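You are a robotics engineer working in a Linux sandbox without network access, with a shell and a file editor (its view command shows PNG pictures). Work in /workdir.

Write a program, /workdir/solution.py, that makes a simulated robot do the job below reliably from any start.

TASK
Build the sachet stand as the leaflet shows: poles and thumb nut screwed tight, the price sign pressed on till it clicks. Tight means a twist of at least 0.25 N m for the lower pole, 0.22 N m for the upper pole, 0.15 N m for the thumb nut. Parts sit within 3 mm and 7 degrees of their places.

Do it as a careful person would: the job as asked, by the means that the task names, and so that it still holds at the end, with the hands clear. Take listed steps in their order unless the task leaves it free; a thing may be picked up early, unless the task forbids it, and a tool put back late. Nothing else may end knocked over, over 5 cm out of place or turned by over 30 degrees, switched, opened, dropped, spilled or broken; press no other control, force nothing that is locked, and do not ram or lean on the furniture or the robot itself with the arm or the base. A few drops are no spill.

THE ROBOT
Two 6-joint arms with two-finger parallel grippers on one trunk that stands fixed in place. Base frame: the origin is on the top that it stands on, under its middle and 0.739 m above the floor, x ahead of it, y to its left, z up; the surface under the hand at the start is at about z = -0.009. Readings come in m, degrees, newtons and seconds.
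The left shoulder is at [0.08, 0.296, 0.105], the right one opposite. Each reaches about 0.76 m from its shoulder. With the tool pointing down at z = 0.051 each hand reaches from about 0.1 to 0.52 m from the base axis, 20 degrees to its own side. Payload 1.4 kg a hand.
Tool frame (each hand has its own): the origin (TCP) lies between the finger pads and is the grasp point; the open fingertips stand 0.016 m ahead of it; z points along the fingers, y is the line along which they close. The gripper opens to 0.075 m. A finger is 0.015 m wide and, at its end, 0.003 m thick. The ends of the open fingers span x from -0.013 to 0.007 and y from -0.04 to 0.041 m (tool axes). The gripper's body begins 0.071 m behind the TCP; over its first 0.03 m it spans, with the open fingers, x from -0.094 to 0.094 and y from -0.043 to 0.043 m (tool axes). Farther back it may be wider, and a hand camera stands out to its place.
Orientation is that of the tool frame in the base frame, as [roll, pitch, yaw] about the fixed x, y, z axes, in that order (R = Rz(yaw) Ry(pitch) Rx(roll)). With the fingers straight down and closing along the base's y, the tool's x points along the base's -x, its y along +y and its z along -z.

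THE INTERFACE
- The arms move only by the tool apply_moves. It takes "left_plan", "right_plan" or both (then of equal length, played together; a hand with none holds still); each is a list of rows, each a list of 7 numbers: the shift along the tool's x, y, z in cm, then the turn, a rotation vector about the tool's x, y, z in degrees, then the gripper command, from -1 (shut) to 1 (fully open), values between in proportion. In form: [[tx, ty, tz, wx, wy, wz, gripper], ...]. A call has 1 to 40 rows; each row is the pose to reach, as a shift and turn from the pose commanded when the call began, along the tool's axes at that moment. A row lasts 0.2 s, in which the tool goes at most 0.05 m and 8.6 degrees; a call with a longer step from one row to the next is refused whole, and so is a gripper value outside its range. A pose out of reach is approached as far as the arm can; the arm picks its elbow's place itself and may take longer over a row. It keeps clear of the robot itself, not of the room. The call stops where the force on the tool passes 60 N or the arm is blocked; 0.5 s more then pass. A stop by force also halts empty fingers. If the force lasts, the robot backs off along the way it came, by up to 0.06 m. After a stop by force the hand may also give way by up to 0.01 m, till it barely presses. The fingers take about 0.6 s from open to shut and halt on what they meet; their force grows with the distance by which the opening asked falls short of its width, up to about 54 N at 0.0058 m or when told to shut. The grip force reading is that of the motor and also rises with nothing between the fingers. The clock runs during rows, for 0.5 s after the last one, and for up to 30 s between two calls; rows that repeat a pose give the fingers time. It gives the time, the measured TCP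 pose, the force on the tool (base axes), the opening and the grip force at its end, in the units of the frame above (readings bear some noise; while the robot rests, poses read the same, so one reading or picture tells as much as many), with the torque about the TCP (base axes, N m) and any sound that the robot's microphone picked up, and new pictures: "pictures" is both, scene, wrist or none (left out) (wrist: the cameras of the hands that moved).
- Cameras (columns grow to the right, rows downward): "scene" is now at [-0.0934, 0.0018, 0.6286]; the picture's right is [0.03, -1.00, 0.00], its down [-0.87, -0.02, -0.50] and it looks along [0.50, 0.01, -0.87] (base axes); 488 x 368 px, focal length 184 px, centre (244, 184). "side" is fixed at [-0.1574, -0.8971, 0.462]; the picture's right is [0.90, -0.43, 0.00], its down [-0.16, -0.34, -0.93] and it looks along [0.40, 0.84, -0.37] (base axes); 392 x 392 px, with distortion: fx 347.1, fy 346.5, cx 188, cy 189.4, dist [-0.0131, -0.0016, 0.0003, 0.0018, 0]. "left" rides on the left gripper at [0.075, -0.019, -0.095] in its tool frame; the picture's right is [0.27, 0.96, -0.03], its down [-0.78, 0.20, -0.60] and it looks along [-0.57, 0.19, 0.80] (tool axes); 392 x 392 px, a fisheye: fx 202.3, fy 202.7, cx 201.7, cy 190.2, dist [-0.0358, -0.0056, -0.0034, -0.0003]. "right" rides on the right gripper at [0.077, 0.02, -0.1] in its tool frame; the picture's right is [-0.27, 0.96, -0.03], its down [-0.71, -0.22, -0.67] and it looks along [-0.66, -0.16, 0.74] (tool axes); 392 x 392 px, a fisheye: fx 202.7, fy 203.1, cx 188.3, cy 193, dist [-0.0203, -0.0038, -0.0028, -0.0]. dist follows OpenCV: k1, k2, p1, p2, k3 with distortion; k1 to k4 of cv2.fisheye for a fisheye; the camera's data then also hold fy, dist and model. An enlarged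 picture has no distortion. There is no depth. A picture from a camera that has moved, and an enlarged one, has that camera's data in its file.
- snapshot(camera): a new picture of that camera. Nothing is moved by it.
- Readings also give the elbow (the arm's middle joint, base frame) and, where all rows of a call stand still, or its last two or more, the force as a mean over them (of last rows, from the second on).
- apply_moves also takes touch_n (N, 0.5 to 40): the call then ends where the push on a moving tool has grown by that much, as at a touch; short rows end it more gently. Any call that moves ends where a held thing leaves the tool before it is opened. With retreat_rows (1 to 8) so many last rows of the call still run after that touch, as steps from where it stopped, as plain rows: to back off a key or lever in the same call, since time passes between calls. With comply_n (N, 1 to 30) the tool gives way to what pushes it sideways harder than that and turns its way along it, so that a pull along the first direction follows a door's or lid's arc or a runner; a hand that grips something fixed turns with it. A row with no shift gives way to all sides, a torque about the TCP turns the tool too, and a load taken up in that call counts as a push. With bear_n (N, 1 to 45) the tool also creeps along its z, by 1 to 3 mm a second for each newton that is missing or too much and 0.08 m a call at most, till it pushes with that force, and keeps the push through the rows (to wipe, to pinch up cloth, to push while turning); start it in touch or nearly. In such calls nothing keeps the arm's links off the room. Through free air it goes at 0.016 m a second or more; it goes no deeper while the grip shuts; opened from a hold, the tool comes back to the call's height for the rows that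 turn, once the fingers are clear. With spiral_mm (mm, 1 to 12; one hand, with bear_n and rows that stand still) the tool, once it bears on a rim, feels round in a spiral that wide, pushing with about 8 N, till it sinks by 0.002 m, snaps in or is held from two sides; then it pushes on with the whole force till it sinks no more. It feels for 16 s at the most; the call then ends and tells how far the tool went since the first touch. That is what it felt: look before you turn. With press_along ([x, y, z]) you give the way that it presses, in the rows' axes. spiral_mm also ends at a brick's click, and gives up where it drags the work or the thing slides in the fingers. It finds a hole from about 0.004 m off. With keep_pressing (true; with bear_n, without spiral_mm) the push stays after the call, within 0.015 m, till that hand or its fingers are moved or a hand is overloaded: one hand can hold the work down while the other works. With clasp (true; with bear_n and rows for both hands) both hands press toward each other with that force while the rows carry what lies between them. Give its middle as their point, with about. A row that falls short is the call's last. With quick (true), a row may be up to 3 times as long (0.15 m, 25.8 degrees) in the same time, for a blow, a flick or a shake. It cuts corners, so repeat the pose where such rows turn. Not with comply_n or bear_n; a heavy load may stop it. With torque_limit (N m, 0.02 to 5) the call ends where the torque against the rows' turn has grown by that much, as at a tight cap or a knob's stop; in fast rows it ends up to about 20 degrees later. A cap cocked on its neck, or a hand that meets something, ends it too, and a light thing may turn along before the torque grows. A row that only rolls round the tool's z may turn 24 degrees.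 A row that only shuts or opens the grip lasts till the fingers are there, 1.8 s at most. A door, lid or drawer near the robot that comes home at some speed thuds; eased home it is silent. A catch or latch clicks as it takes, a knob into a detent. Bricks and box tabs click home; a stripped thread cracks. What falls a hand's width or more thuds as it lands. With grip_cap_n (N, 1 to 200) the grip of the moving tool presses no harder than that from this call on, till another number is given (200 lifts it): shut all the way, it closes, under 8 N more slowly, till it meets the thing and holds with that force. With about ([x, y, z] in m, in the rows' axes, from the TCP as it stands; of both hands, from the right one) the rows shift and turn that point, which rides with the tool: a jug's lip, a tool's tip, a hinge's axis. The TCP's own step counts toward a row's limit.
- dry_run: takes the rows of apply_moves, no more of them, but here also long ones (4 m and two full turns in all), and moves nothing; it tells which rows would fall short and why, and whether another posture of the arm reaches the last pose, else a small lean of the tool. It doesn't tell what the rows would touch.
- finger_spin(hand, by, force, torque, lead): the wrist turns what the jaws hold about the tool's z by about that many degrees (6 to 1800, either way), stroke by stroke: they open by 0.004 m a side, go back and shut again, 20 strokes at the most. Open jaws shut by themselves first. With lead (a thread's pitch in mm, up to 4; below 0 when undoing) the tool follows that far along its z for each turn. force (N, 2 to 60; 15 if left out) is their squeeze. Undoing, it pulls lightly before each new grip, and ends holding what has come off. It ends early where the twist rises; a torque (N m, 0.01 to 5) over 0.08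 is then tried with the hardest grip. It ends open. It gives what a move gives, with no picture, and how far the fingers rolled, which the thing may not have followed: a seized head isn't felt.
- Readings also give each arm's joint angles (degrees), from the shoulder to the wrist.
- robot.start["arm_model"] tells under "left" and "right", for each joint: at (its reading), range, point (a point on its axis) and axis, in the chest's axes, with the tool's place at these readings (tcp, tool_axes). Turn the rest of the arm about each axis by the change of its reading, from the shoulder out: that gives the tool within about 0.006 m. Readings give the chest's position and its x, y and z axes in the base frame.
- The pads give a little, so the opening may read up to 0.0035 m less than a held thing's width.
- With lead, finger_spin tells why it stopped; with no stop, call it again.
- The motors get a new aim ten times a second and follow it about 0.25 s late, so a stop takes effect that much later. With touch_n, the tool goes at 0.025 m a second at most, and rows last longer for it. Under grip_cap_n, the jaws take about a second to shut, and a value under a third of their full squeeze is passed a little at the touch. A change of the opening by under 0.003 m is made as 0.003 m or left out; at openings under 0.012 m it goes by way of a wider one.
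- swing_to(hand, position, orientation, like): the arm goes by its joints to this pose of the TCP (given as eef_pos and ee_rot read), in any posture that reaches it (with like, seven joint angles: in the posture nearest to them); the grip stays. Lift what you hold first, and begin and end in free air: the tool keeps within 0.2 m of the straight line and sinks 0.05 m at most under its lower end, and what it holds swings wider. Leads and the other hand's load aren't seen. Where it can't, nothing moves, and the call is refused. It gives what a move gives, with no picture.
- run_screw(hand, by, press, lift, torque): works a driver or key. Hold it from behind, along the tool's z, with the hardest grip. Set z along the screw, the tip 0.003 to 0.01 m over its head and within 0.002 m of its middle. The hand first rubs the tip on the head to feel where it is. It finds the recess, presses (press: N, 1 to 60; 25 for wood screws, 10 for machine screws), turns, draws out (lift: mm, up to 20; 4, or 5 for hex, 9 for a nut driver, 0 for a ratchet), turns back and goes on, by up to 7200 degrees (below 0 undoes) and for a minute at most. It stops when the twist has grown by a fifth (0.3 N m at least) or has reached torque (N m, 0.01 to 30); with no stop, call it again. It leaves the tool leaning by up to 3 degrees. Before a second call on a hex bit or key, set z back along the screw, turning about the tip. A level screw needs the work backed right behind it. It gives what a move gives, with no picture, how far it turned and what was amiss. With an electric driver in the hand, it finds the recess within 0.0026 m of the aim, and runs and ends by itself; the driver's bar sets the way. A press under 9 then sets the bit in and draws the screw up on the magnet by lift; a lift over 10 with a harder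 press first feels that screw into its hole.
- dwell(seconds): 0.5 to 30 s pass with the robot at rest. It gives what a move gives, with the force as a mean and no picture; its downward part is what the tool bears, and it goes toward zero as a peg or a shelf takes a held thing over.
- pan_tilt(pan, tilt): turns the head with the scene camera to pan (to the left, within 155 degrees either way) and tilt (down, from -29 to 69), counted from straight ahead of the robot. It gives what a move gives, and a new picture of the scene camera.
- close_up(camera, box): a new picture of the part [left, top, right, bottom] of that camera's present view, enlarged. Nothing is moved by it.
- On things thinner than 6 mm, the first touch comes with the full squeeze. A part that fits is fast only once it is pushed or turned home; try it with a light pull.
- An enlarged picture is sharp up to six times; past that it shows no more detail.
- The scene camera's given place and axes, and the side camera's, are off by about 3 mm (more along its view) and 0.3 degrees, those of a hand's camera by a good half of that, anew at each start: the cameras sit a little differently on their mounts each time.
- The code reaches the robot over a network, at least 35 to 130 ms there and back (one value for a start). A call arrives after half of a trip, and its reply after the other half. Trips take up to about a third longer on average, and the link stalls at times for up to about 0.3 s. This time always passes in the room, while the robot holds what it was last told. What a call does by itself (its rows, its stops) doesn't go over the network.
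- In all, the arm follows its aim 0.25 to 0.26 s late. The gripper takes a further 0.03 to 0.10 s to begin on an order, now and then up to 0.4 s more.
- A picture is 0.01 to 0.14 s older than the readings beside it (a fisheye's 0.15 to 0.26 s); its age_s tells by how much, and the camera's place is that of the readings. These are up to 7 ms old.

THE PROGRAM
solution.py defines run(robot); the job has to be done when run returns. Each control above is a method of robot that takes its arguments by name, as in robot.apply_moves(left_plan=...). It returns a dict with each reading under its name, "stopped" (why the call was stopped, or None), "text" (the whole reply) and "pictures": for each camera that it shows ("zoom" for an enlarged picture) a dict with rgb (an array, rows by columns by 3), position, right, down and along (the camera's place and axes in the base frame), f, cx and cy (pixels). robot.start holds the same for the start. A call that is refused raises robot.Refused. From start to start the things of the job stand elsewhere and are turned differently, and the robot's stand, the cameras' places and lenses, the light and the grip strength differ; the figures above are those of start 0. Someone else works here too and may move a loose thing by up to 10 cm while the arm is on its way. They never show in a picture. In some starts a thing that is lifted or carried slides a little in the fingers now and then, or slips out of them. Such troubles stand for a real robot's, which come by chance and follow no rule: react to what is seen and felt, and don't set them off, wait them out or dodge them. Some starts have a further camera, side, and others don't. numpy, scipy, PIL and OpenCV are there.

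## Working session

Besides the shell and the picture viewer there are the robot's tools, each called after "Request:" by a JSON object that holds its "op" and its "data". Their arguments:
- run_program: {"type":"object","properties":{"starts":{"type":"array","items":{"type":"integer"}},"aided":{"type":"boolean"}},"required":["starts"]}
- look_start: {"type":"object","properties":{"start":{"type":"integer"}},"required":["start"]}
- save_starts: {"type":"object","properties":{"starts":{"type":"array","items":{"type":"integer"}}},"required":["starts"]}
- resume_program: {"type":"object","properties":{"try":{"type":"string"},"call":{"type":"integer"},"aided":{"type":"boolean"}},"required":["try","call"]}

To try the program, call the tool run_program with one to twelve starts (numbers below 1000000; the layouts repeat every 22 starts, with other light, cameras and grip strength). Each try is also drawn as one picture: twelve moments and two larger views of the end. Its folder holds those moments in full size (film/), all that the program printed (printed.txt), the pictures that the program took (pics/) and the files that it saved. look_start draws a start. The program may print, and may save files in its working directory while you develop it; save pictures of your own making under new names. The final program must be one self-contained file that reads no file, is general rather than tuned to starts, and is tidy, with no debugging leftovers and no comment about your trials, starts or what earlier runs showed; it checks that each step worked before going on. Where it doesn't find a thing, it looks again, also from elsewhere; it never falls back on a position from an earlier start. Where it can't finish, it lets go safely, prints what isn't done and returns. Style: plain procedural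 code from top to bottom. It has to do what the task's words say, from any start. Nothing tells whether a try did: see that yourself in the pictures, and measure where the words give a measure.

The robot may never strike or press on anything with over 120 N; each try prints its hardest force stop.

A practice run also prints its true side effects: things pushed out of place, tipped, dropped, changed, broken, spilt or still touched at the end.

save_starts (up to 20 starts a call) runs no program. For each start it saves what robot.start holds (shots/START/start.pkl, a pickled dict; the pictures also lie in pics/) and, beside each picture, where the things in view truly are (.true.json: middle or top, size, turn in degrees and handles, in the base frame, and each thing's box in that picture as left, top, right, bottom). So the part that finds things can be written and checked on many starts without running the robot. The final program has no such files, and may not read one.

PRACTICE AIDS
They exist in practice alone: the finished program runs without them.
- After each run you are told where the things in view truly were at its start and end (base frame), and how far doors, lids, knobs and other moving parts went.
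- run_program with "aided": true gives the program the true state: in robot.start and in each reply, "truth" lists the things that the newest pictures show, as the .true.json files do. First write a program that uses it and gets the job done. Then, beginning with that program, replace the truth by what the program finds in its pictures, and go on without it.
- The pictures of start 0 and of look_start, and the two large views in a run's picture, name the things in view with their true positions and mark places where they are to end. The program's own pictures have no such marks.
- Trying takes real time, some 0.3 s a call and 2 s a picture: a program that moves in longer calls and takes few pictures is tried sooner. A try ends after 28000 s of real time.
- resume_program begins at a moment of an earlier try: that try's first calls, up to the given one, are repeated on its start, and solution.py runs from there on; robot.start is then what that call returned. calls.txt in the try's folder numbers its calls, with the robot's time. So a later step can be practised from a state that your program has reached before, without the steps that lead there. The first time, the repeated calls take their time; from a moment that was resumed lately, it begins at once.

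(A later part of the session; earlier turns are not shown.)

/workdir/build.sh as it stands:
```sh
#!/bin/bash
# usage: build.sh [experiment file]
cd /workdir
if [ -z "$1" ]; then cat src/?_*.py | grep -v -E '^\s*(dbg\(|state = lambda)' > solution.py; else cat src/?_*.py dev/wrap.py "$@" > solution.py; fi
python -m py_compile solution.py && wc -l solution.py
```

Request:
{"op": "run_program", "data": {"starts": [103,125,84,85,86,87,100,101,102,104,105,106]}}

```text
start 103: the program ran to its end; ended at 1898 s after 1038 calls; force stops 0; side effects: none; picture: runs/041_start103/film.png
truly, at the start (base frame, m): stand foot middle [0.368, 0.06, 0.013], turned 90.0 degrees; collar middle [0.449, 0.222, -0.002], turned 154.0 degrees; slotted hub middle [0.337, 0.452, 0.003], turned -76.0 degrees; hook arm middle [0.459, 0.382, 0.005], turned 25.0 degrees; hook arm middle [0.074, 0.105, 0.005], turned -11.0 degrees; hook arm middle [0.483, 0.312, 0.005], turned 172.0 degrees; hook arm middle [0.177, 0.045, 0.005], turned -158.0 degrees; hook arm middle [0.381, 0.271, 0.005], turned 5.0 degrees; hook arm middle [0.293, 0.377, 0.005], turned -48.0 degrees; hub cover middle [0.472, -0.204, -0.005], turned -10.0 degrees; lower pole middle [0.476, 0.097, 0.004], turned 121.0 degrees; upper pole middle [0.364, -0.094, 0.057], turned -101.0 degrees; thumb nut middle [0.275, -0.044, -0.003], turned -56.0 degrees; price sign middle [0.108, -0.032, 0.008], turned 165.0 degrees; rosette middle [0.336, -0.254, 0.0], turned -139.0 degrees; rosette middle [0.334, -0.352, 0.0], turned -132.0 degrees
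truly, at the end (base frame, m): stand foot middle [0.366, 0.063, 0.013], turned 68.0 degrees; collar middle [0.365, 0.063, 0.017], turned 93.0 degrees; slotted hub middle [0.366, 0.064, 0.191], turned 159.0 degrees; hook arm middle [0.324, 0.028, 0.197], turned -141.0 degrees; hook arm middle [0.409, 0.098, 0.197], turned 39.0 degrees; hook arm middle [0.357, 0.118, 0.197], turned 99.0 degrees; hook arm middle [0.418, 0.044, 0.197], turned -21.0 degrees; hook arm middle [0.315, 0.083, 0.197], turned 159.0 degrees; hook arm middle [0.375, 0.009, 0.197], turned -81.0 degrees; hub cover middle [0.366, 0.063, 0.207], turned -6.0 degrees; lower pole middle [0.366, 0.063, 0.068], turned 4.0 degrees; upper pole middle [0.366, 0.063, 0.168], turned 77.0 degrees; thumb nut middle [0.366, 0.063, 0.218], turned -97.0 degrees; price sign middle [0.366, 0.063, 0.242], turned -66.0 degrees; plug-in bulb middle [0.236, -0.369, 0.001], turned -80.0 degrees; rosette middle [0.334, -0.352, 0.0], turned -132.0 degrees
The sachet stand is built.
calls 1038 real s 2994

start 125: the program ran to its end; ended at 2197 s after 1113 calls; force stops 0; side effects: none; picture: runs/041_start125/film.png
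truly, at the start (base frame, m): stand foot middle [0.368, 0.06, 0.013], turned 90.0 degrees; collar middle [0.449, 0.222, -0.002], turned 154.0 degrees; slotted hub middle [0.337, 0.452, 0.003], turned -76.0 degrees; hook arm middle [0.459, 0.382, 0.005], turned 25.0 degrees; hook arm middle [0.074, 0.105, 0.005], turned -11.0 degrees; hook arm middle [0.483, 0.312, 0.005], turned 172.0 degrees; hook arm middle [0.177, 0.045, 0.005], turned -158.0 degrees; hook arm middle [0.381, 0.271, 0.005], turned 5.0 degrees; hook arm middle [0.293, 0.377, 0.005], turned -48.0 degrees; hub cover middle [0.472, -0.204, -0.005], turned -10.0 degrees; lower pole middle [0.476, 0.097, 0.004], turned 121.0 degrees; upper pole middle [0.364, -0.094, 0.057], turned -101.0 degrees; thumb nut middle [0.275, -0.044, -0.003], turned -56.0 degrees; price sign middle [0.108, -0.032, 0.008], turned 165.0 degrees; rosette middle [0.336, -0.254, 0.0], turned -139.0 degrees; rosette middle [0.334, -0.352, 0.0], turned -132.0 degrees
truly, at the end (base frame, m): stand foot middle [0.368, 0.06, 0.013], turned 85.0 degrees; collar middle [0.369, 0.06, 0.017], turned 114.0 degrees; slotted hub middle [0.369, 0.06, 0.191], turned 162.0 degrees; hook arm middle [0.327, 0.024, 0.197], turned -138.0 degrees; hook arm middle [0.409, 0.097, 0.197], turned 42.0 degrees; hook arm middle [0.358, 0.114, 0.197], turned 102.0 degrees; hook arm middle [0.38, 0.006, 0.197], turned -78.0 degrees; hook arm middle [0.316, 0.077, 0.197], turned 162.0 degrees; hook arm middle [0.421, 0.043, 0.197], turned -18.0 degrees; hub cover middle [0.368, 0.06, 0.207], turned -46.0 degrees; lower pole middle [0.368, 0.06, 0.068], turned -121.0 degrees; upper pole middle [0.368, 0.06, 0.168], turned 81.0 degrees; thumb nut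 middle [0.368, 0.06, 0.218], turned -97.0 degrees; price sign middle [0.368, 0.06, 0.242], turned -71.0 degrees; plug-in bulb middle [0.236, -0.369, 0.001], turned -80.0 degrees; rosette middle [0.334, -0.352, 0.0], turned -132.0 degrees
s cover 899 1; The sachet stand is built.
calls 1113 real s 3430

start 84: the program ran to its end; ended at 1857 s after 1075 calls; force stops 0; side effects: none; picture: runs/041_start84/film.png
truly, at the start (base frame, m): stand foot middle [0.375, 0.057, 0.016], turned -8.0 degrees; collar middle [0.207, 0.075, 0.003], turned -175.0 degrees; slotted hub middle [0.244, -0.06, 0.007], turned 102.0 degrees; hook arm middle [0.379, 0.368, 0.009], turned 40.0 degrees; hook arm middle [0.236, 0.154, 0.009], turned 97.0 degrees; hook arm middle [0.318, -0.046, 0.009], turned 104.0 degrees; hook arm middle [0.221, 0.238, 0.009], turned -83.0 degrees; hook arm middle [0.171, 0.369, 0.009], turned 14.0 degrees; hook arm middle [0.359, 0.439, 0.009], turned -132.0 degrees; hub cover middle [0.506, -0.171, 0.0], turned -92.0 degrees; lower pole middle [0.326, 0.253, 0.008], turned -169.0 degrees; upper pole middle [0.372, -0.063, 0.055], turned -105.0 degrees; thumb nut middle [0.474, -0.056, 0.002], turned 9.0 degrees; price sign middle [0.31, 0.352, 0.012], turned 95.0 degrees; plug-in bulb middle [0.356, -0.29, 0.006], turned -39.0 degrees; rosette middle [0.429, -0.247, 0.005], turned -90.0 degrees
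truly, at the end (base frame, m): stand foot middle [0.377, 0.059, 0.016], turned -18.0 degrees; collar middle [0.376, 0.059, 0.02], turned 177.0 degrees; slotted hub middle [0.377, 0.059, 0.173], turned 42.0 degrees; hook arm middle [0.331, 0.073, 0.178], turned 162.0 degrees; hook arm middle [0.388, 0.011, 0.178], turned -78.0 degrees; hook arm middle [0.424, 0.044, 0.178], turned -18.0 degrees; hook arm middle [0.341, 0.026, 0.178], turned -138.0 degrees; hook arm middle [0.413, 0.092, 0.178], turned 42.0 degrees; hook arm middle [0.367, 0.106, 0.178], turned 102.0 degrees; hub cover middle [0.377, 0.059, 0.187], turned -113.0 degrees; lower pole middle [0.377, 0.059, 0.065], turned -96.0 degrees; upper pole middle [0.377, 0.059, 0.153], turned 115.0 degrees; thumb nut middle [0.377, 0.059, 0.197], turned 66.0 degrees; price sign middle [0.377, 0.059, 0.219], turned 45.0 degrees; plug-in bulb middle [0.264, -0.273, 0.006], turned -61.0 degrees; plug-in bulb middle [0.26, -0.426, 0.006], turned -26.0 degrees
s hook 57 1; The sachet stand is built.
calls 1075 real s 3039

start 85: the program ran to its end; ended at 1843 s after 1066 calls; force stops 0; side effects: none; picture: runs/041_start85/film.png
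truly, at the start (base frame, m): stand foot middle [0.36, 0.056, 0.012], turned -115.0 degrees; collar middle [0.087, -0.09, -0.002], turned 2.0 degrees; slotted hub middle [0.136, 0.066, 0.002], turned 100.0 degrees; hook arm middle [0.173, 0.187, 0.004], turned 15.0 degrees; hook arm middle [0.141, 0.341, 0.004], turned -95.0 degrees; hook arm middle [0.384, 0.461, 0.004], turned 111.0 degrees; hook arm middle [0.238, 0.269, 0.004], turned -14.0 degrees; hook arm middle [0.333, -0.197, 0.004], turned 100.0 degrees; hook arm middle [0.49, 0.262, 0.004], turned 92.0 degrees; hub cover middle [0.214, -0.21, -0.005], turned -16.0 degrees; lower pole middle [0.45, 0.297, 0.003], turned 99.0 degrees; upper pole middle [0.396, -0.094, 0.053], turned -63.0 degrees; thumb nut middle [0.447, 0.136, -0.003], turned -111.0 degrees; price sign middle [0.402, 0.288, 0.007], turned 102.0 degrees; rosette middle [0.361, -0.294, -0.001], turned -99.0 degrees; rosette middle [0.423, -0.253, -0.001], turned -91.0 degrees
truly, at the end (base frame, m): stand foot middle [0.359, 0.056, 0.012], turned -120.0 degrees; collar middle [0.358, 0.056, 0.016], turned -45.0 degrees; slotted hub middle [0.359, 0.056, 0.178], turned 156.0 degrees; hook arm middle [0.364, 0.005, 0.183], turned -84.0 degrees; hook arm middle [0.353, 0.108, 0.183], turned 96.0 degrees; hook arm middle [0.406, 0.035, 0.183], turned -24.0 degrees; hook arm middle [0.312, 0.077, 0.183], turned 156.0 degrees; hook arm middle [0.317, 0.026, 0.183], turned -144.0 degrees; hook arm middle [0.401, 0.086, 0.183], turned 36.0 degrees; hub cover middle [0.358, 0.055, 0.193], turned 33.0 degrees; lower pole middle [0.359, 0.056, 0.064], turned -43.0 degrees; upper pole middle [0.359, 0.056, 0.157], turned 124.0 degrees; thumb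 nut middle [0.359, 0.056, 0.203], turned -65.0 degrees; price sign middle [0.359, 0.056, 0.226], turned 64.0 degrees; plug-in bulb middle [0.288, -0.341, 0.0], turned -148.0 degrees; plug-in bulb middle [0.24, -0.298, 0.0], turned -78.0 degrees
s hook 54 1; s hook 793 1; s hook 834 1; The sachet stand is built.
calls 1066 real s 2816

start 86: the program ran to its end; ended at 2044 s after 1095 calls; force stops 0; side effects: none; picture: runs/041_start86/film.png
truly, at the start (base frame, m): stand foot middle [0.338, -0.052, 0.014], turned -104.0 degrees; collar middle [0.167, 0.005, -0.001], turned 117.0 degrees; slotted hub middle [0.197, -0.324, 0.003], turned -156.0 degrees; hook arm middle [0.392, 0.113, 0.006], turned 170.0 degrees; hook arm middle [0.264, 0.245, 0.006], turned -9.0 degrees; hook arm middle [0.379, 0.058, 0.006], turned -177.0 degrees; hook arm middle [0.365, 0.216, 0.006], turned -59.0 degrees; hook arm middle [0.068, 0.161, 0.006], turned 162.0 degrees; hook arm middle [0.165, 0.099, 0.006], turned -19.0 degrees; hub cover middle [0.34, -0.25, -0.004], turned -173.0 degrees; lower pole middle [0.25, -0.194, 0.005], turned -146.0 degrees; upper pole middle [0.355, -0.169, 0.058], turned -112.0 degrees; thumb nut middle [0.09, -0.131, -0.002], turned 80.0 degrees; price sign middle [0.395, 0.351, 0.009], turned -148.0 degrees; rosette middle [0.381, -0.457, 0.001], turned -144.0 degrees; rosette middle [0.292, -0.42, 0.001], turned -146.0 degrees
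truly, at the end (base frame, m): stand foot middle [0.338, -0.052, 0.014], turned -107.0 degrees; collar middle [0.338, -0.052, 0.018], turned 78.0 degrees; slotted hub middle [0.338, -0.051, 0.192], turned -173.0 degrees; hook arm middle [0.371, -0.095, 0.198], turned -53.0 degrees; hook arm middle [0.316, -0.102, 0.198], turned -113.0 degrees; hook arm middle [0.305, -0.007, 0.198], turned 127.0 degrees; hook arm middle [0.392, -0.045, 0.198], turned 7.0 degrees; hook arm middle [0.283, -0.058, 0.198], turned -173.0 degrees; hook arm middle [0.359, -0.001, 0.198], turned 67.0 degrees; hub cover middle [0.338, -0.052, 0.208], turned -156.0 degrees; lower pole middle [0.338, -0.052, 0.069], turned 178.0 degrees; upper pole middle [0.338, -0.052, 0.17], turned 161.0 degrees; thumb nut middle [0.338, -0.052, 0.219], turned -134.0 degrees; price sign middle [0.338, -0.052, 0.244], turned -177.0 degrees; rosette middle [0.292, -0.42, 0.001], turned -146.0 degrees; plug-in bulb middle [0.212, -0.438, 0.001], turned -77.0 degrees
s hook 780 1; The sachet stand is built.
calls 1095 real s 3122

start 87: the program ran to its end; ended at 2074 s after 1155 calls; force stops 0; side effects: none; picture: runs/041_start87/film.png
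truly, at the start (base frame, m): stand foot middle [0.354, 0.086, 0.012], turned -80.0 degrees; collar middle [0.189, 0.389, -0.001], turned 95.0 degrees; slotted hub middle [0.139, -0.215, 0.003], turned 14.0 degrees; hook arm middle [0.171, 0.189, 0.005], turned -152.0 degrees; hook arm middle [0.154, 0.293, 0.005], turned -105.0 degrees; hook arm middle [0.294, 0.21, 0.005], turned -62.0 degrees; hook arm middle [0.386, 0.237, 0.005], turned -69.0 degrees; hook arm middle [0.386, 0.353, 0.005], turned -168.0 degrees; hook arm middle [0.344, 0.448, 0.005], turned 177.0 degrees; hub cover middle [0.469, -0.132, -0.004], turned -117.0 degrees; lower pole middle [0.331, 0.299, 0.004], turned 2.0 degrees; upper pole middle [0.377, -0.137, 0.052], turned -45.0 degrees; thumb nut middle [0.226, -0.177, -0.002], turned -111.0 degrees; price sign middle [0.131, 0.044, 0.008], turned 159.0 degrees; plug-in bulb middle [0.379, -0.285, 0.001], turned -90.0 degrees; rosette middle [0.426, -0.309, 0.001], turned -60.0 degrees
truly, at the end (base frame, m): stand foot middle [0.354, 0.087, 0.012], turned -85.0 degrees; collar middle [0.354, 0.087, 0.016], turned -27.0 degrees; slotted hub middle [0.354, 0.087, 0.172], turned 42.0 degrees; hook arm middle [0.391, 0.12, 0.177], turned 42.0 degrees; hook arm middle [0.344, 0.135, 0.177], turned 102.0 degrees; hook arm middle [0.401, 0.071, 0.177], turned -18.0 degrees; hook arm middle [0.365, 0.038, 0.177], turned -78.0 degrees; hook arm middle [0.307, 0.102, 0.177], turned 162.0 degrees; hook arm middle [0.317, 0.053, 0.177], turned -138.0 degrees; hub cover middle [0.353, 0.087, 0.186], turned -112.0 degrees; lower pole middle [0.354, 0.087, 0.062], turned -77.0 degrees; upper pole middle [0.354, 0.087, 0.151], turned -134.0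 degrees; thumb nut middle [0.354, 0.087, 0.196], turned 134.0 degrees; price sign middle [0.354, 0.087, 0.218], turned -119.0 degrees; plug-in bulb middle [0.233, -0.317, 0.001], turned -61.0 degrees; plug-in bulb middle [0.36, -0.37, 0.001], turned -121.0 degrees
s collar 58 1; s lower pole 171 1; x 3 710; s hook 711 1; s hook 748 1; s hook 906 1; The sachet stand is built.
calls 1155 real s 3168

start 100: the program ran to its end; ended at 2376 s after 1177 calls; force stops 0; side effects: none; picture: runs/041_start100/film.png
truly, at the start (base frame, m): stand foot middle [0.206, -0.045, 0.014], turned -162.0 degrees; collar middle [0.396, -0.343, 0.001], turned -142.0 degrees; slotted hub middle [0.154, -0.222, 0.005], turned 143.0 degrees; hook arm middle [0.345, 0.362, 0.007], turned -125.0 degrees; hook arm middle [0.423, -0.07, 0.007], turned 110.0 degrees; hook arm middle [0.34, 0.094, 0.007], turned -86.0 degrees; hook arm middle [0.322, 0.232, 0.007], turned -116.0 degrees; hook arm middle [0.221, 0.196, 0.007], turned 76.0 degrees; hook arm middle [0.278, 0.144, 0.007], turned -48.0 degrees; hub cover middle [0.377, 0.021, -0.002], turned -42.0 degrees; lower pole middle [0.227, -0.279, 0.006], turned 104.0 degrees; upper pole middle [0.272, -0.187, 0.055], turned -86.0 degrees; thumb nut middle [0.431, -0.283, 0.0], turned 78.0 degrees; price sign middle [0.464, 0.184, 0.01], turned 87.0 degrees; rosette middle [0.33, -0.366, 0.003], turned -43.0 degrees; plug-in bulb middle [0.277, -0.351, 0.004], turned -76.0 degrees
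truly, at the end (base frame, m): stand foot middle [0.205, -0.045, 0.014], turned -170.0 degrees; collar middle [0.206, -0.045, 0.018], turned -100.0 degrees; slotted hub middle [0.205, -0.045, 0.175], turned 141.0 degrees; hook arm middle [0.252, -0.027, 0.18], turned 21.0 degrees; hook arm middle [0.244, -0.076, 0.18], turned -39.0 degrees; hook arm middle [0.213, 0.004, 0.18], turned 81.0 degrees; hook arm middle [0.167, -0.014, 0.18], turned 141.0 degrees; hook arm middle [0.198, -0.095, 0.18], turned -99.0 degrees; hook arm middle [0.159, -0.064, 0.18], turned -159.0 degrees; hub cover middle [0.206, -0.045, 0.189], turned -76.0 degrees; lower pole middle [0.205, -0.045, 0.065], turned 72.0 degrees; upper pole middle [0.205, -0.045, 0.155], turned 115.0 degrees; thumb nut middle [0.205, -0.045, 0.2], turned 87.0 degrees; price sign middle [0.205, -0.045, 0.222], turned 170.0 degrees; plug-in bulb middle [0.232, -0.354, 0.004], turned -100.0 degrees; plug-in bulb middle [0.277, -0.351, 0.004], turned -76.0 degrees
The sachet stand is built.
calls 1177 real s 3656

start 101: the program ran to its end; ended at 1896 s after 1102 calls; force stops 0; side effects: none; picture: runs/041_start101/film.png
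truly, at the start (base frame, m): stand foot middle [0.331, 0.016, 0.012], turned -103.0 degrees; collar middle [0.229, 0.26, -0.002], turned 0.0 degrees; slotted hub middle [0.211, 0.022, 0.002], turned -179.0 degrees; hook arm middle [0.435, 0.089, 0.004], turned -106.0 degrees; hook arm middle [0.346, 0.172, 0.004], turned -38.0 degrees; hook arm middle [0.196, -0.089, 0.004], turned 161.0 degrees; hook arm middle [0.353, 0.322, 0.004], turned 0.0 degrees; hook arm middle [0.373, 0.414, 0.004], turned 22.0 degrees; hook arm middle [0.426, 0.182, 0.004], turned 14.0 degrees; hub cover middle [0.367, -0.23, -0.005], turned -3.0 degrees; lower pole middle [0.276, -0.22, 0.004], turned -99.0 degrees; upper pole middle [0.343, -0.113, 0.054], turned -84.0 degrees; thumb nut middle [0.083, -0.102, -0.003], turned 150.0 degrees; price sign middle [0.111, 0.073, 0.008], turned 60.0 degrees; rosette middle [0.316, -0.353, 0.0], turned -44.0 degrees; rosette middle [0.438, -0.403, 0.0], turned -62.0 degrees
truly, at the end (base frame, m): stand foot middle [0.323, 0.021, 0.012], turned -172.0 degrees; collar middle [0.323, 0.022, 0.016], turned -147.0 degrees; slotted hub middle [0.323, 0.022, 0.181], turned 32.0 degrees; hook arm middle [0.367, 0.049, 0.187], turned 32.0 degrees; hook arm middle [0.279, -0.007, 0.187], turned -148.0 degrees; hook arm middle [0.369, -0.003, 0.187], turned -28.0 degrees; hook arm middle [0.276, 0.046, 0.187], turned 152.0 degrees; hook arm middle [0.321, 0.074, 0.187], turned 92.0 degrees; hook arm middle [0.325, -0.031, 0.187], turned -88.0 degrees; hub cover middle [0.322, 0.022, 0.197], turned -4.0 degrees; lower pole middle [0.323, 0.021, 0.065], turned -103.0 degrees; upper pole middle [0.323, 0.021, 0.16], turned 27.0 degrees; thumb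 nut middle [0.323, 0.021, 0.207], turned -3.0 degrees; price sign middle [0.323, 0.021, 0.23], turned 134.0 degrees; plug-in bulb middle [0.253, -0.36, 0.001], turned -83.0 degrees; rosette middle [0.316, -0.353, 0.0], turned -44.0 degrees
The sachet stand is built.
calls 1102 real s 3056

start 102: the program ran to its end; ended at 2000 s after 1155 calls; force stops 0; side effects: none; picture: runs/041_start102/film.png
truly, at the start (base frame, m): stand foot middle [0.349, 0.039, 0.016], turned -72.0 degrees; collar middle [0.218, -0.136, 0.001], turned 100.0 degrees; slotted hub middle [0.382, -0.2, 0.005], turned -5.0 degrees; hook arm middle [0.293, 0.195, 0.008], turned -119.0 degrees; hook arm middle [0.411, -0.091, 0.008], turned 62.0 degrees; hook arm middle [0.375, 0.408, 0.008], turned -139.0 degrees; hook arm middle [0.414, 0.26, 0.008], turned -13.0 degrees; hook arm middle [0.278, -0.185, 0.008], turned 174.0 degrees; hook arm middle [0.135, 0.225, 0.008], turned -113.0 degrees; hub cover middle [0.307, -0.109, -0.002], turned -52.0 degrees; lower pole middle [0.272, 0.389, 0.007], turned 46.0 degrees; upper pole middle [0.479, -0.113, 0.062], turned -86.0 degrees; thumb nut middle [0.168, 0.015, 0.0], turned -178.0 degrees; price sign middle [0.299, 0.277, 0.011], turned -92.0 degrees; rosette middle [0.387, -0.363, 0.002], turned -53.0 degrees; rosette middle [0.464, -0.362, 0.002], turned -76.0 degrees
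truly, at the end (base frame, m): stand foot middle [0.348, 0.039, 0.016], turned -76.0 degrees; collar middle [0.348, 0.04, 0.02], turned 109.0 degrees; slotted hub middle [0.348, 0.04, 0.199], turned -63.0 degrees; hook arm middle [0.405, 0.037, 0.205], turned -3.0 degrees; hook arm middle [0.374, -0.011, 0.205], turned -63.0 degrees; hook arm middle [0.292, 0.043, 0.205], turned 177.0 degrees; hook arm middle [0.322, 0.09, 0.205], turned 117.0 degrees; hook arm middle [0.317, -0.008, 0.205], turned -123.0 degrees; hook arm middle [0.379, 0.088, 0.205], turned 57.0 degrees; hub cover middle [0.348, 0.039, 0.215], turned -75.0 degrees; lower pole middle [0.348, 0.039, 0.073], turned -6.0 degrees; upper pole middle [0.348, 0.039, 0.176], turned -63.0 degrees; thumb nut middle [0.348, 0.039, 0.227], turned 22.0 degrees; price sign middle [0.348, 0.039, 0.252], turned -143.0 degrees; plug-in bulb middle [0.293, -0.328, 0.002], turned -88.0 degrees; plug-in bulb middle [0.25, -0.396, 0.002], turned -101.0 degrees
x nut 940; s nut 941 1; s nut 976 1; The sachet stand is built.
calls 1155 real s 3185

start 104: the program ran to its end; ended at 1862 s after 1086 calls; force stops 0; side effects: none; picture: runs/041_start104/film.png
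truly, at the start (base frame, m): stand foot middle [0.399, 0.289, 0.021], turned -167.0 degrees; collar middle [0.269, -0.061, 0.006], turned 72.0 degrees; slotted hub middle [0.366, 0.026, 0.01], turned -92.0 degrees; hook arm middle [0.24, 0.198, 0.013], turned 80.0 degrees; hook arm middle [0.454, 0.615, 0.013], turned 90.0 degrees; hook arm middle [0.329, 0.463, 0.013], turned -89.0 degrees; hook arm middle [0.258, 0.435, 0.013], turned -176.0 degrees; hook arm middle [0.059, 0.547, 0.013], turned 26.0 degrees; hook arm middle [0.097, 0.16, 0.013], turned -107.0 degrees; hub cover middle [0.185, 0.097, 0.003], turned 3.0 degrees; lower pole middle [0.51, 0.525, 0.012], turned -172.0 degrees; upper pole middle [0.365, 0.11, 0.064], turned -107.0 degrees; thumb nut middle [0.309, 0.605, 0.005], turned 5.0 degrees; price sign middle [0.228, 0.308, 0.016], turned -133.0 degrees; rosette middle [0.472, -0.325, 0.007], turned -132.0 degrees; rosette middle [0.37, -0.2, 0.007], turned -97.0 degrees
truly, at the end (base frame, m): stand foot middle [0.392, 0.29, 0.021], turned -179.0 degrees; collar middle [0.391, 0.29, 0.025], turned 101.0 degrees; slotted hub middle [0.391, 0.29, 0.195], turned -96.0 degrees; hook arm middle [0.435, 0.258, 0.201], turned -36.0 degrees; hook arm middle [0.441, 0.311, 0.201], turned 24.0 degrees; hook arm middle [0.342, 0.268, 0.201], turned -157.0 degrees; hook arm middle [0.348, 0.322, 0.201], turned 144.0 degrees; hook arm middle [0.385, 0.236, 0.201], turned -96.0 degrees; hook arm middle [0.398, 0.344, 0.201], turned 84.0 degrees; hub cover middle [0.392, 0.29, 0.211], turned -2.0 degrees; lower pole middle [0.392, 0.29, 0.075], turned 165.0 degrees; upper pole middle [0.392, 0.29, 0.173], turned -130.0 degrees; thumb nut middle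 [0.392, 0.29, 0.222], turned 173.0 degrees; price sign middle [0.392, 0.29, 0.245], turned -63.0 degrees; lantern frame middle [0.328, -0.416, 0.026], turned -81.0 degrees; rosette middle [0.37, -0.2, 0.007], turned -97.0 degrees
s nut 60 1; s cover 136 1; The sachet stand is built.
calls 1085 real s 2792

start 105: the program ran to its end; ended at 1867 s after 1059 calls; force stops 0; side effects: none; picture: runs/041_start105/film.png
truly, at the start (base frame, m): stand foot middle [0.385, 0.028, 0.012], turned -60.0 degrees; collar middle [0.374, -0.171, -0.002], turned 120.0 degrees; slotted hub middle [0.277, -0.132, 0.002], turned 3.0 degrees; hook arm middle [0.258, 0.187, 0.004], turned 106.0 degrees; hook arm middle [0.465, 0.221, 0.004], turned 133.0 degrees; hook arm middle [0.215, -0.014, 0.004], turned -145.0 degrees; hook arm middle [0.373, 0.186, 0.004], turned 41.0 degrees; hook arm middle [0.403, 0.441, 0.004], turned 144.0 degrees; hook arm middle [0.221, 0.107, 0.004], turned 17.0 degrees; hub cover middle [0.396, 0.32, -0.005], turned 111.0 degrees; lower pole middle [0.317, 0.275, 0.003], turned 139.0 degrees; upper pole middle [0.382, -0.095, 0.053], turned -116.0 degrees; thumb nut middle [0.126, -0.143, -0.003], turned -54.0 degrees; price sign middle [0.168, 0.304, 0.007], turned -114.0 degrees; rosette middle [0.333, -0.27, -0.001], turned -100.0 degrees; rosette middle [0.462, -0.34, -0.001], turned -46.0 degrees
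truly, at the end (base frame, m): stand foot middle [0.383, 0.031, 0.012], turned -76.0 degrees; collar middle [0.383, 0.031, 0.015], turned 72.0 degrees; slotted hub middle [0.383, 0.031, 0.176], turned -84.0 degrees; hook arm middle [0.342, 0.001, 0.181], turned -144.0 degrees; hook arm middle [0.378, 0.081, 0.181], turned 96.0 degrees; hook arm middle [0.337, 0.051, 0.181], turned 156.0 degrees; hook arm middle [0.424, 0.061, 0.181], turned 36.0 degrees; hook arm middle [0.389, -0.02, 0.181], turned -84.0 degrees; hook arm middle [0.43, 0.011, 0.181], turned -24.0 degrees; hub cover middle [0.383, 0.031, 0.191], turned 63.0 degrees; lower pole middle [0.383, 0.031, 0.063], turned -122.0 degrees; upper pole middle [0.383, 0.031, 0.155], turned -103.0 degrees; thumb nut middle [0.383, 0.031, 0.201], turned -35.0 degrees; price sign middle [0.383, 0.031, 0.224], turned -99.0 degrees; rosette middle [0.303, -0.37, -0.001], turned -112.0 degrees; plug-in bulb middle [0.243, -0.395, 0.0], turned -148.0 degrees
x lower pole 142; s lower pole 143 1; s hook 162 1; s lower pole 204 1; The sachet stand is built.
calls 1059 real s 2911

start 106: the program ran to its end; ended at 1824 s after 1053 calls; force stops 0; side effects: none; picture: runs/041_start106/film.png
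truly, at the start (base frame, m): stand foot middle [0.375, 0.057, 0.016], turned -8.0 degrees; collar middle [0.207, 0.075, 0.003], turned -175.0 degrees; slotted hub middle [0.244, -0.06, 0.007], turned 102.0 degrees; hook arm middle [0.379, 0.368, 0.009], turned 40.0 degrees; hook arm middle [0.236, 0.154, 0.009], turned 97.0 degrees; hook arm middle [0.318, -0.046, 0.009], turned 104.0 degrees; hook arm middle [0.221, 0.238, 0.009], turned -83.0 degrees; hook arm middle [0.171, 0.369, 0.009], turned 14.0 degrees; hook arm middle [0.359, 0.439, 0.009], turned -132.0 degrees; hub cover middle [0.506, -0.171, 0.0], turned -92.0 degrees; lower pole middle [0.326, 0.253, 0.008], turned -169.0 degrees; upper pole middle [0.372, -0.063, 0.055], turned -105.0 degrees; thumb nut middle [0.474, -0.056, 0.002], turned 9.0 degrees; price sign middle [0.31, 0.352, 0.012], turned 95.0 degrees; plug-in bulb middle [0.356, -0.29, 0.006], turned -39.0 degrees; rosette middle [0.429, -0.247, 0.005], turned -90.0 degrees
truly, at the end (base frame, m): stand foot middle [0.364, 0.056, 0.016], turned -159.0 degrees; collar middle [0.364, 0.056, 0.02], turned 48.0 degrees; slotted hub middle [0.365, 0.056, 0.173], turned 35.0 degrees; hook arm middle [0.321, 0.076, 0.178], turned 155.0 degrees; hook arm middle [0.369, 0.007, 0.178], turned -85.0 degrees; hook arm middle [0.409, 0.036, 0.178], turned -25.0 degrees; hook arm middle [0.325, 0.028, 0.178], turned -145.0 degrees; hook arm middle [0.405, 0.084, 0.178], turned 35.0 degrees; hook arm middle [0.36, 0.104, 0.178], turned 95.0 degrees; hub cover middle [0.364, 0.056, 0.187], turned 2.0 degrees; lower pole middle [0.364, 0.056, 0.065], turned -107.0 degrees; upper pole middle [0.364, 0.056, 0.153], turned 23.0 degrees; thumb nut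 middle [0.364, 0.056, 0.197], turned 85.0 degrees; price sign middle [0.364, 0.056, 0.219], turned 46.0 degrees; plug-in bulb middle [0.264, -0.273, 0.006], turned -61.0 degrees; plug-in bulb middle [0.26, -0.426, 0.006], turned -26.0 degrees
s hook 60 1; The sachet stand is built.
calls 1053 real s 2869
```

```bash
cd /workdir && ./ev 041 300; cat dev/tights.py; python3 dev/tights.py 041
```

```text
100: [1169]snap 

101: [1094]snap 

102: [939]left [940]X:nut [942]S:nut [977]S:nut [1147]snap 

103: [1030]snap 

104: [61]S:nut [137]S:cover [490] REFUSED swing_to it found no way there; nothing moved [1077]snap 

105: [141]left [142]X:lower pole [144]S:lower pole [163]S:hook [205]S:lower pole [1051]snap 

106: [61]S:hook [1045]snap 

125: [900]S:cover [1105]snap 

84: [58]S:hook [1067]snap 

85: [55]S:hook [783]push [784]push [785]push [794]S:hook [835]S:hook [1058]snap 

86: [770]push [781]S:hook [1087]snap 

87: [59]S:collar [172]S:lower pole [709]left [710]X:3 [712]S:hook [749]S:hook [898]push [907]S:hook [1147]snap 

import re,glob,sys,numpy as np
for d in sorted(sum([glob.glob(f'runs/{p}_start*') for p in sys.argv[1:]],[])):
    out=[];cur=[];free=[]
    for l in open(d+'/dbg.txt'):
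        m=re.search(r'TIGHT \[(.*?)\]',l)
        if m: v=sorted(map(float,m.group(1).split())); cur.append(v[-4])
        m=re.search(r'TWIST \d+ True (\S+) h (\S+)',l)
        if m and float(m.group(2))>2: free.append(float(m.group(1)))
        m=re.search(r'STEP (lower pole|upper pole|nut)',l)
        if m: out.append(m.group(1)[0]+' f%.2f '%(np.median(free) if free else -1)+' '.join('%.2f'%c for c in cur)); cur=[];free=[]
    print(d[5:], ' | '.join(out[:4]).replace('0.','.'))
041_start100 l f.05 .53 .51 .53 .48 .50 .51 | u f.05 .58 | n f.07 .51
041_start101 l f.04 .64 .61 .61 | u f.05 .68 | n f.06 .58
041_start102 l f.06 .65 .65 .65 | u f.04 .61 | n f-1.00  | n f.07 .58
041_start103 l f.04 .59 .57 .63 | u f.06 .63 | n f.08 .57
041_start104 l f.05 .70 .68 .72 | u f.07 .80 | n f.05 .79
041_start105 l f-1.00  | l f.05 .63 .62 .66 | u f.05 .64 | n f.07 .64
041_start106 l f.04 .68 .65 .66 | u f.06 .61 | n f.06 .68
041_start125 l f.05 .61 .53 .55 .53 .56 | u f.05 .61 | n f.09 .53
041_start84 l f.04 .67 .61 .63 | u f.06 .68 | n f.05 .66
041_start85 l f.07 .65 .65 .64 | u f.04 .69 | n f.06 .70
041_start86 l f.07 .68 .69 .62 | u f.06 .60 | n f.08 .59
041_start87 l f.03 .61 .57 .57 | u f.07 .43 .62 | n f.06 .59
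```

View /workdir/runs/041_start106/film.png

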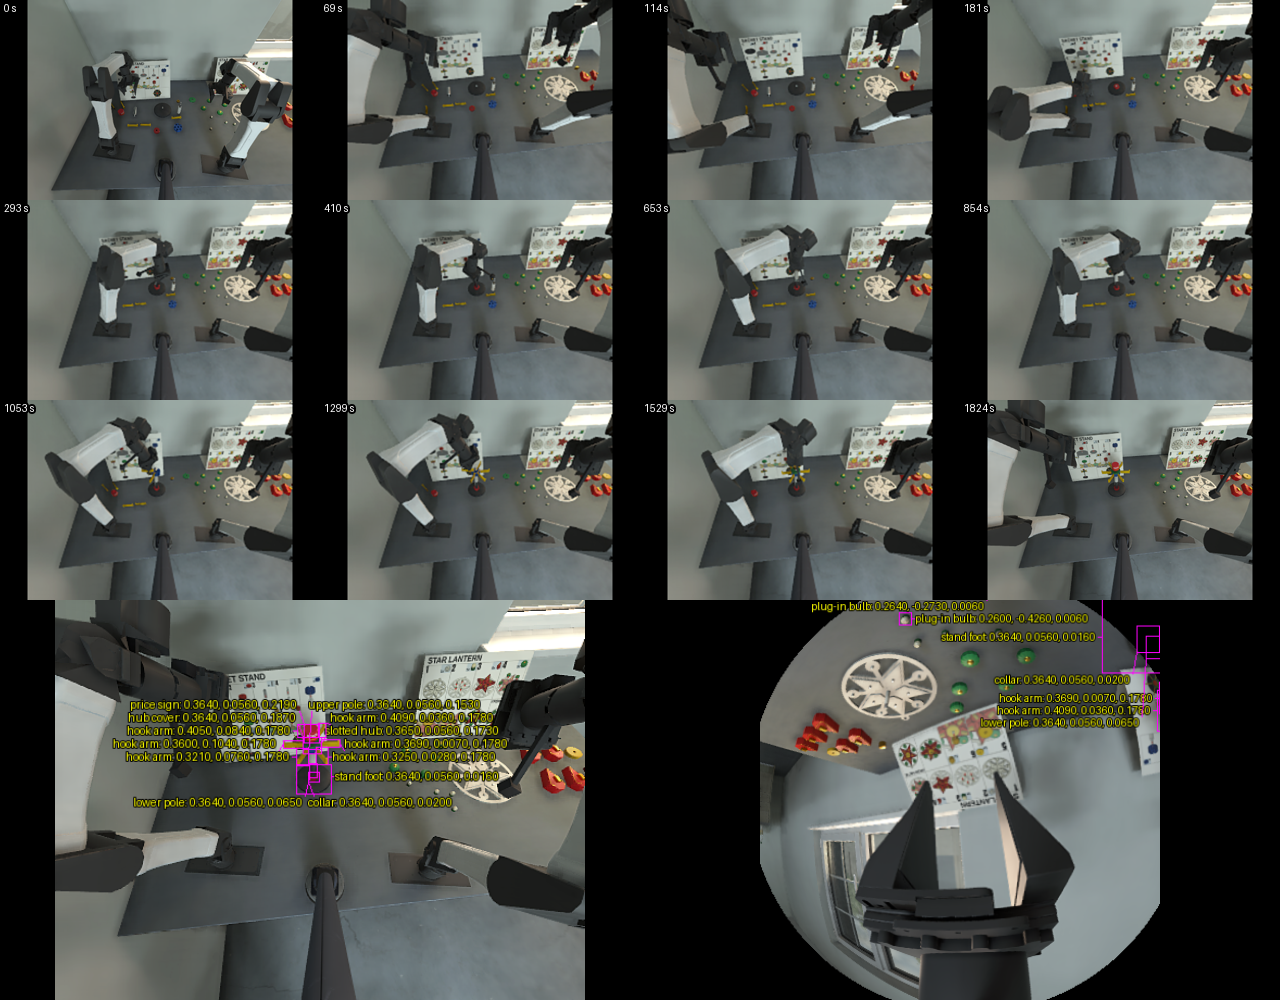

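```bash
cd /workdir && ./dv 041_start106 0 1100 'TWIST|TIGHT|STEP (lower|upper|nut)|HEIGHT' 160 | awk '/TWIST/ && $7>1.5 {next} {print}'
```

```text
[127] HEIGHT collar True .1986097953145105
[215] TWIST 5 True .05 h 1.5 41
[220] TWIST 6 True -.01 h 1.0 11
[221] TWIST 6 True .05 h 1.0 10
[222] TWIST 6 True .01 h 1.0 10
[223] TWIST 6 True .08 h 1.0 10
[226] TWIST 7 True .07 h .2 11
[227] TWIST 7 True .38 h .2 10
[249] TIGHT [.4 .68 .68 .63 .67 .64 .65 .65 .72 .65 .59 .75 .69 .66] [-2.1,-.3,11.8]
[274] TIGHT [.34 .66 .6 .63 .64 .58 .64 .64 .65 .57 .65 .64 .63 .71] [-.4,-.3,9.6]
[298] TIGHT [.32 .75 .57 .64 .65 .63 .66 .65 .7 .59 .68 .66 .61 .65] [1.8,-2.0,12.5]
[308] HEIGHT lower pole True 1.3173247491488738
[308] STEP lower pole True
[379] TWIST 8 True .04 h 1.3 11
[380] TWIST 8 True .04 h 1.3 10
[381] TWIST 8 True .06 h 1.3 10
[386] TWIST 9 True .06 h 1.2 11
[387] TWIST 9 True .05 h 1.2 11
[388] TWIST 9 True .06 h 1.2 10
[391] TWIST 10 True .08 h .6 11
[392] TWIST 10 True .33 h .6 11
[412] TIGHT [.53 .5 .59 .61 .48 .54 .62 .47 .62 .47 .61 .59 .61 .68] [-.6,-3.3,15.2]
[421] HEIGHT upper pole True -2.6979323138683924
[421] STEP upper pole True
[461] HEIGHT hub True -.4730304182348277
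[879] HEIGHT cover True -.41951906616785095
[973] TWIST 13 True .06 h 1.5 9
[974] TWIST 13 True .1 h 1.5 9
[975] TWIST 13 True .04 h 1.5 8
[977] TWIST 14 True .09 h 1.0 9
[978] TWIST 14 True .07 h 1.0 9
[979] TWIST 14 True .07 h 1.0 8
[983] TWIST 15 True .09 h .5 9
[984] TWIST 15 True .07 h .5 9
[985] TWIST 15 True .19 h .5 9
[1005] TIGHT [.66 .47 .51 .67 .51 .72 .48 .75 .51 .53 .68 .52 .5 .8] [.2,-3.3,14.1]
[1013] HEIGHT nut True -.022656692783186827
[1013] STEP nut True
[1052] HEIGHT sign True .02998488876167471
```

```bash
cd /workdir && ./build.sh && python3 dev/lint.py solution.py | grep -v -E "unused local|UNDEFINED None"; grep -n -E "dbg|truth|pickle|open\(|imwrite|\bstart [0-9]|TODO" solution.py; sed -n 1,22p solution.py; awk 'length>132' solution.py | wc -l; grep -n "#" solution.py | grep -v -- '-----' | cut -c1-190; cp solution.py tmp/solution_042.py
```

```text
2273 solution.py
unused ['run']
lines 2274 {120: 77, 130: 1, 140: 0, 150: 0}
1081:def is_open(view, part, places):
1181:    for score, pose in itertools.compress(ranked, is_open(view, part, places) if ranked else ()):
1217:            if part and is_open(view, part, place_of(part, option.pose)[None])[0]:
"""Builds the sachet stand: collar, two poles, hub, six hooks, cover, thumb nut and price sign.

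One Kalman filter holds the poses of all parts together with the errors of both arms and of the cameras.
It is fed by fitting the parts' outlines to enlarged pictures. Poses are 4 x 4 matrices in metres,
joint angles are in degrees, and the drawings of the parts and of the arm are in millimetres.
"""
import contextlib
import itertools
import re
from types import SimpleNamespace as Record

import cv2
import numpy as np
from scipy.linalg import block_diag
from scipy.spatial import ConvexHull
from scipy.spatial.transform import Rotation

MM, DEG = 0.001, np.pi / 180
inverse, norm = np.linalg.inv, np.linalg.norm
W = Record()


1
678:# The robot keeps these beads of the left arm (mirrored for the right one) out of its trunk and the arm's first two links.
1768:FLOOR, RIM = 4, 22  # of the hub's pockets
1769:STIFFNESS = np.array([1.4, 1.4, 1.4, 0.175, 0.175, 0.175])  # N m per degree
```

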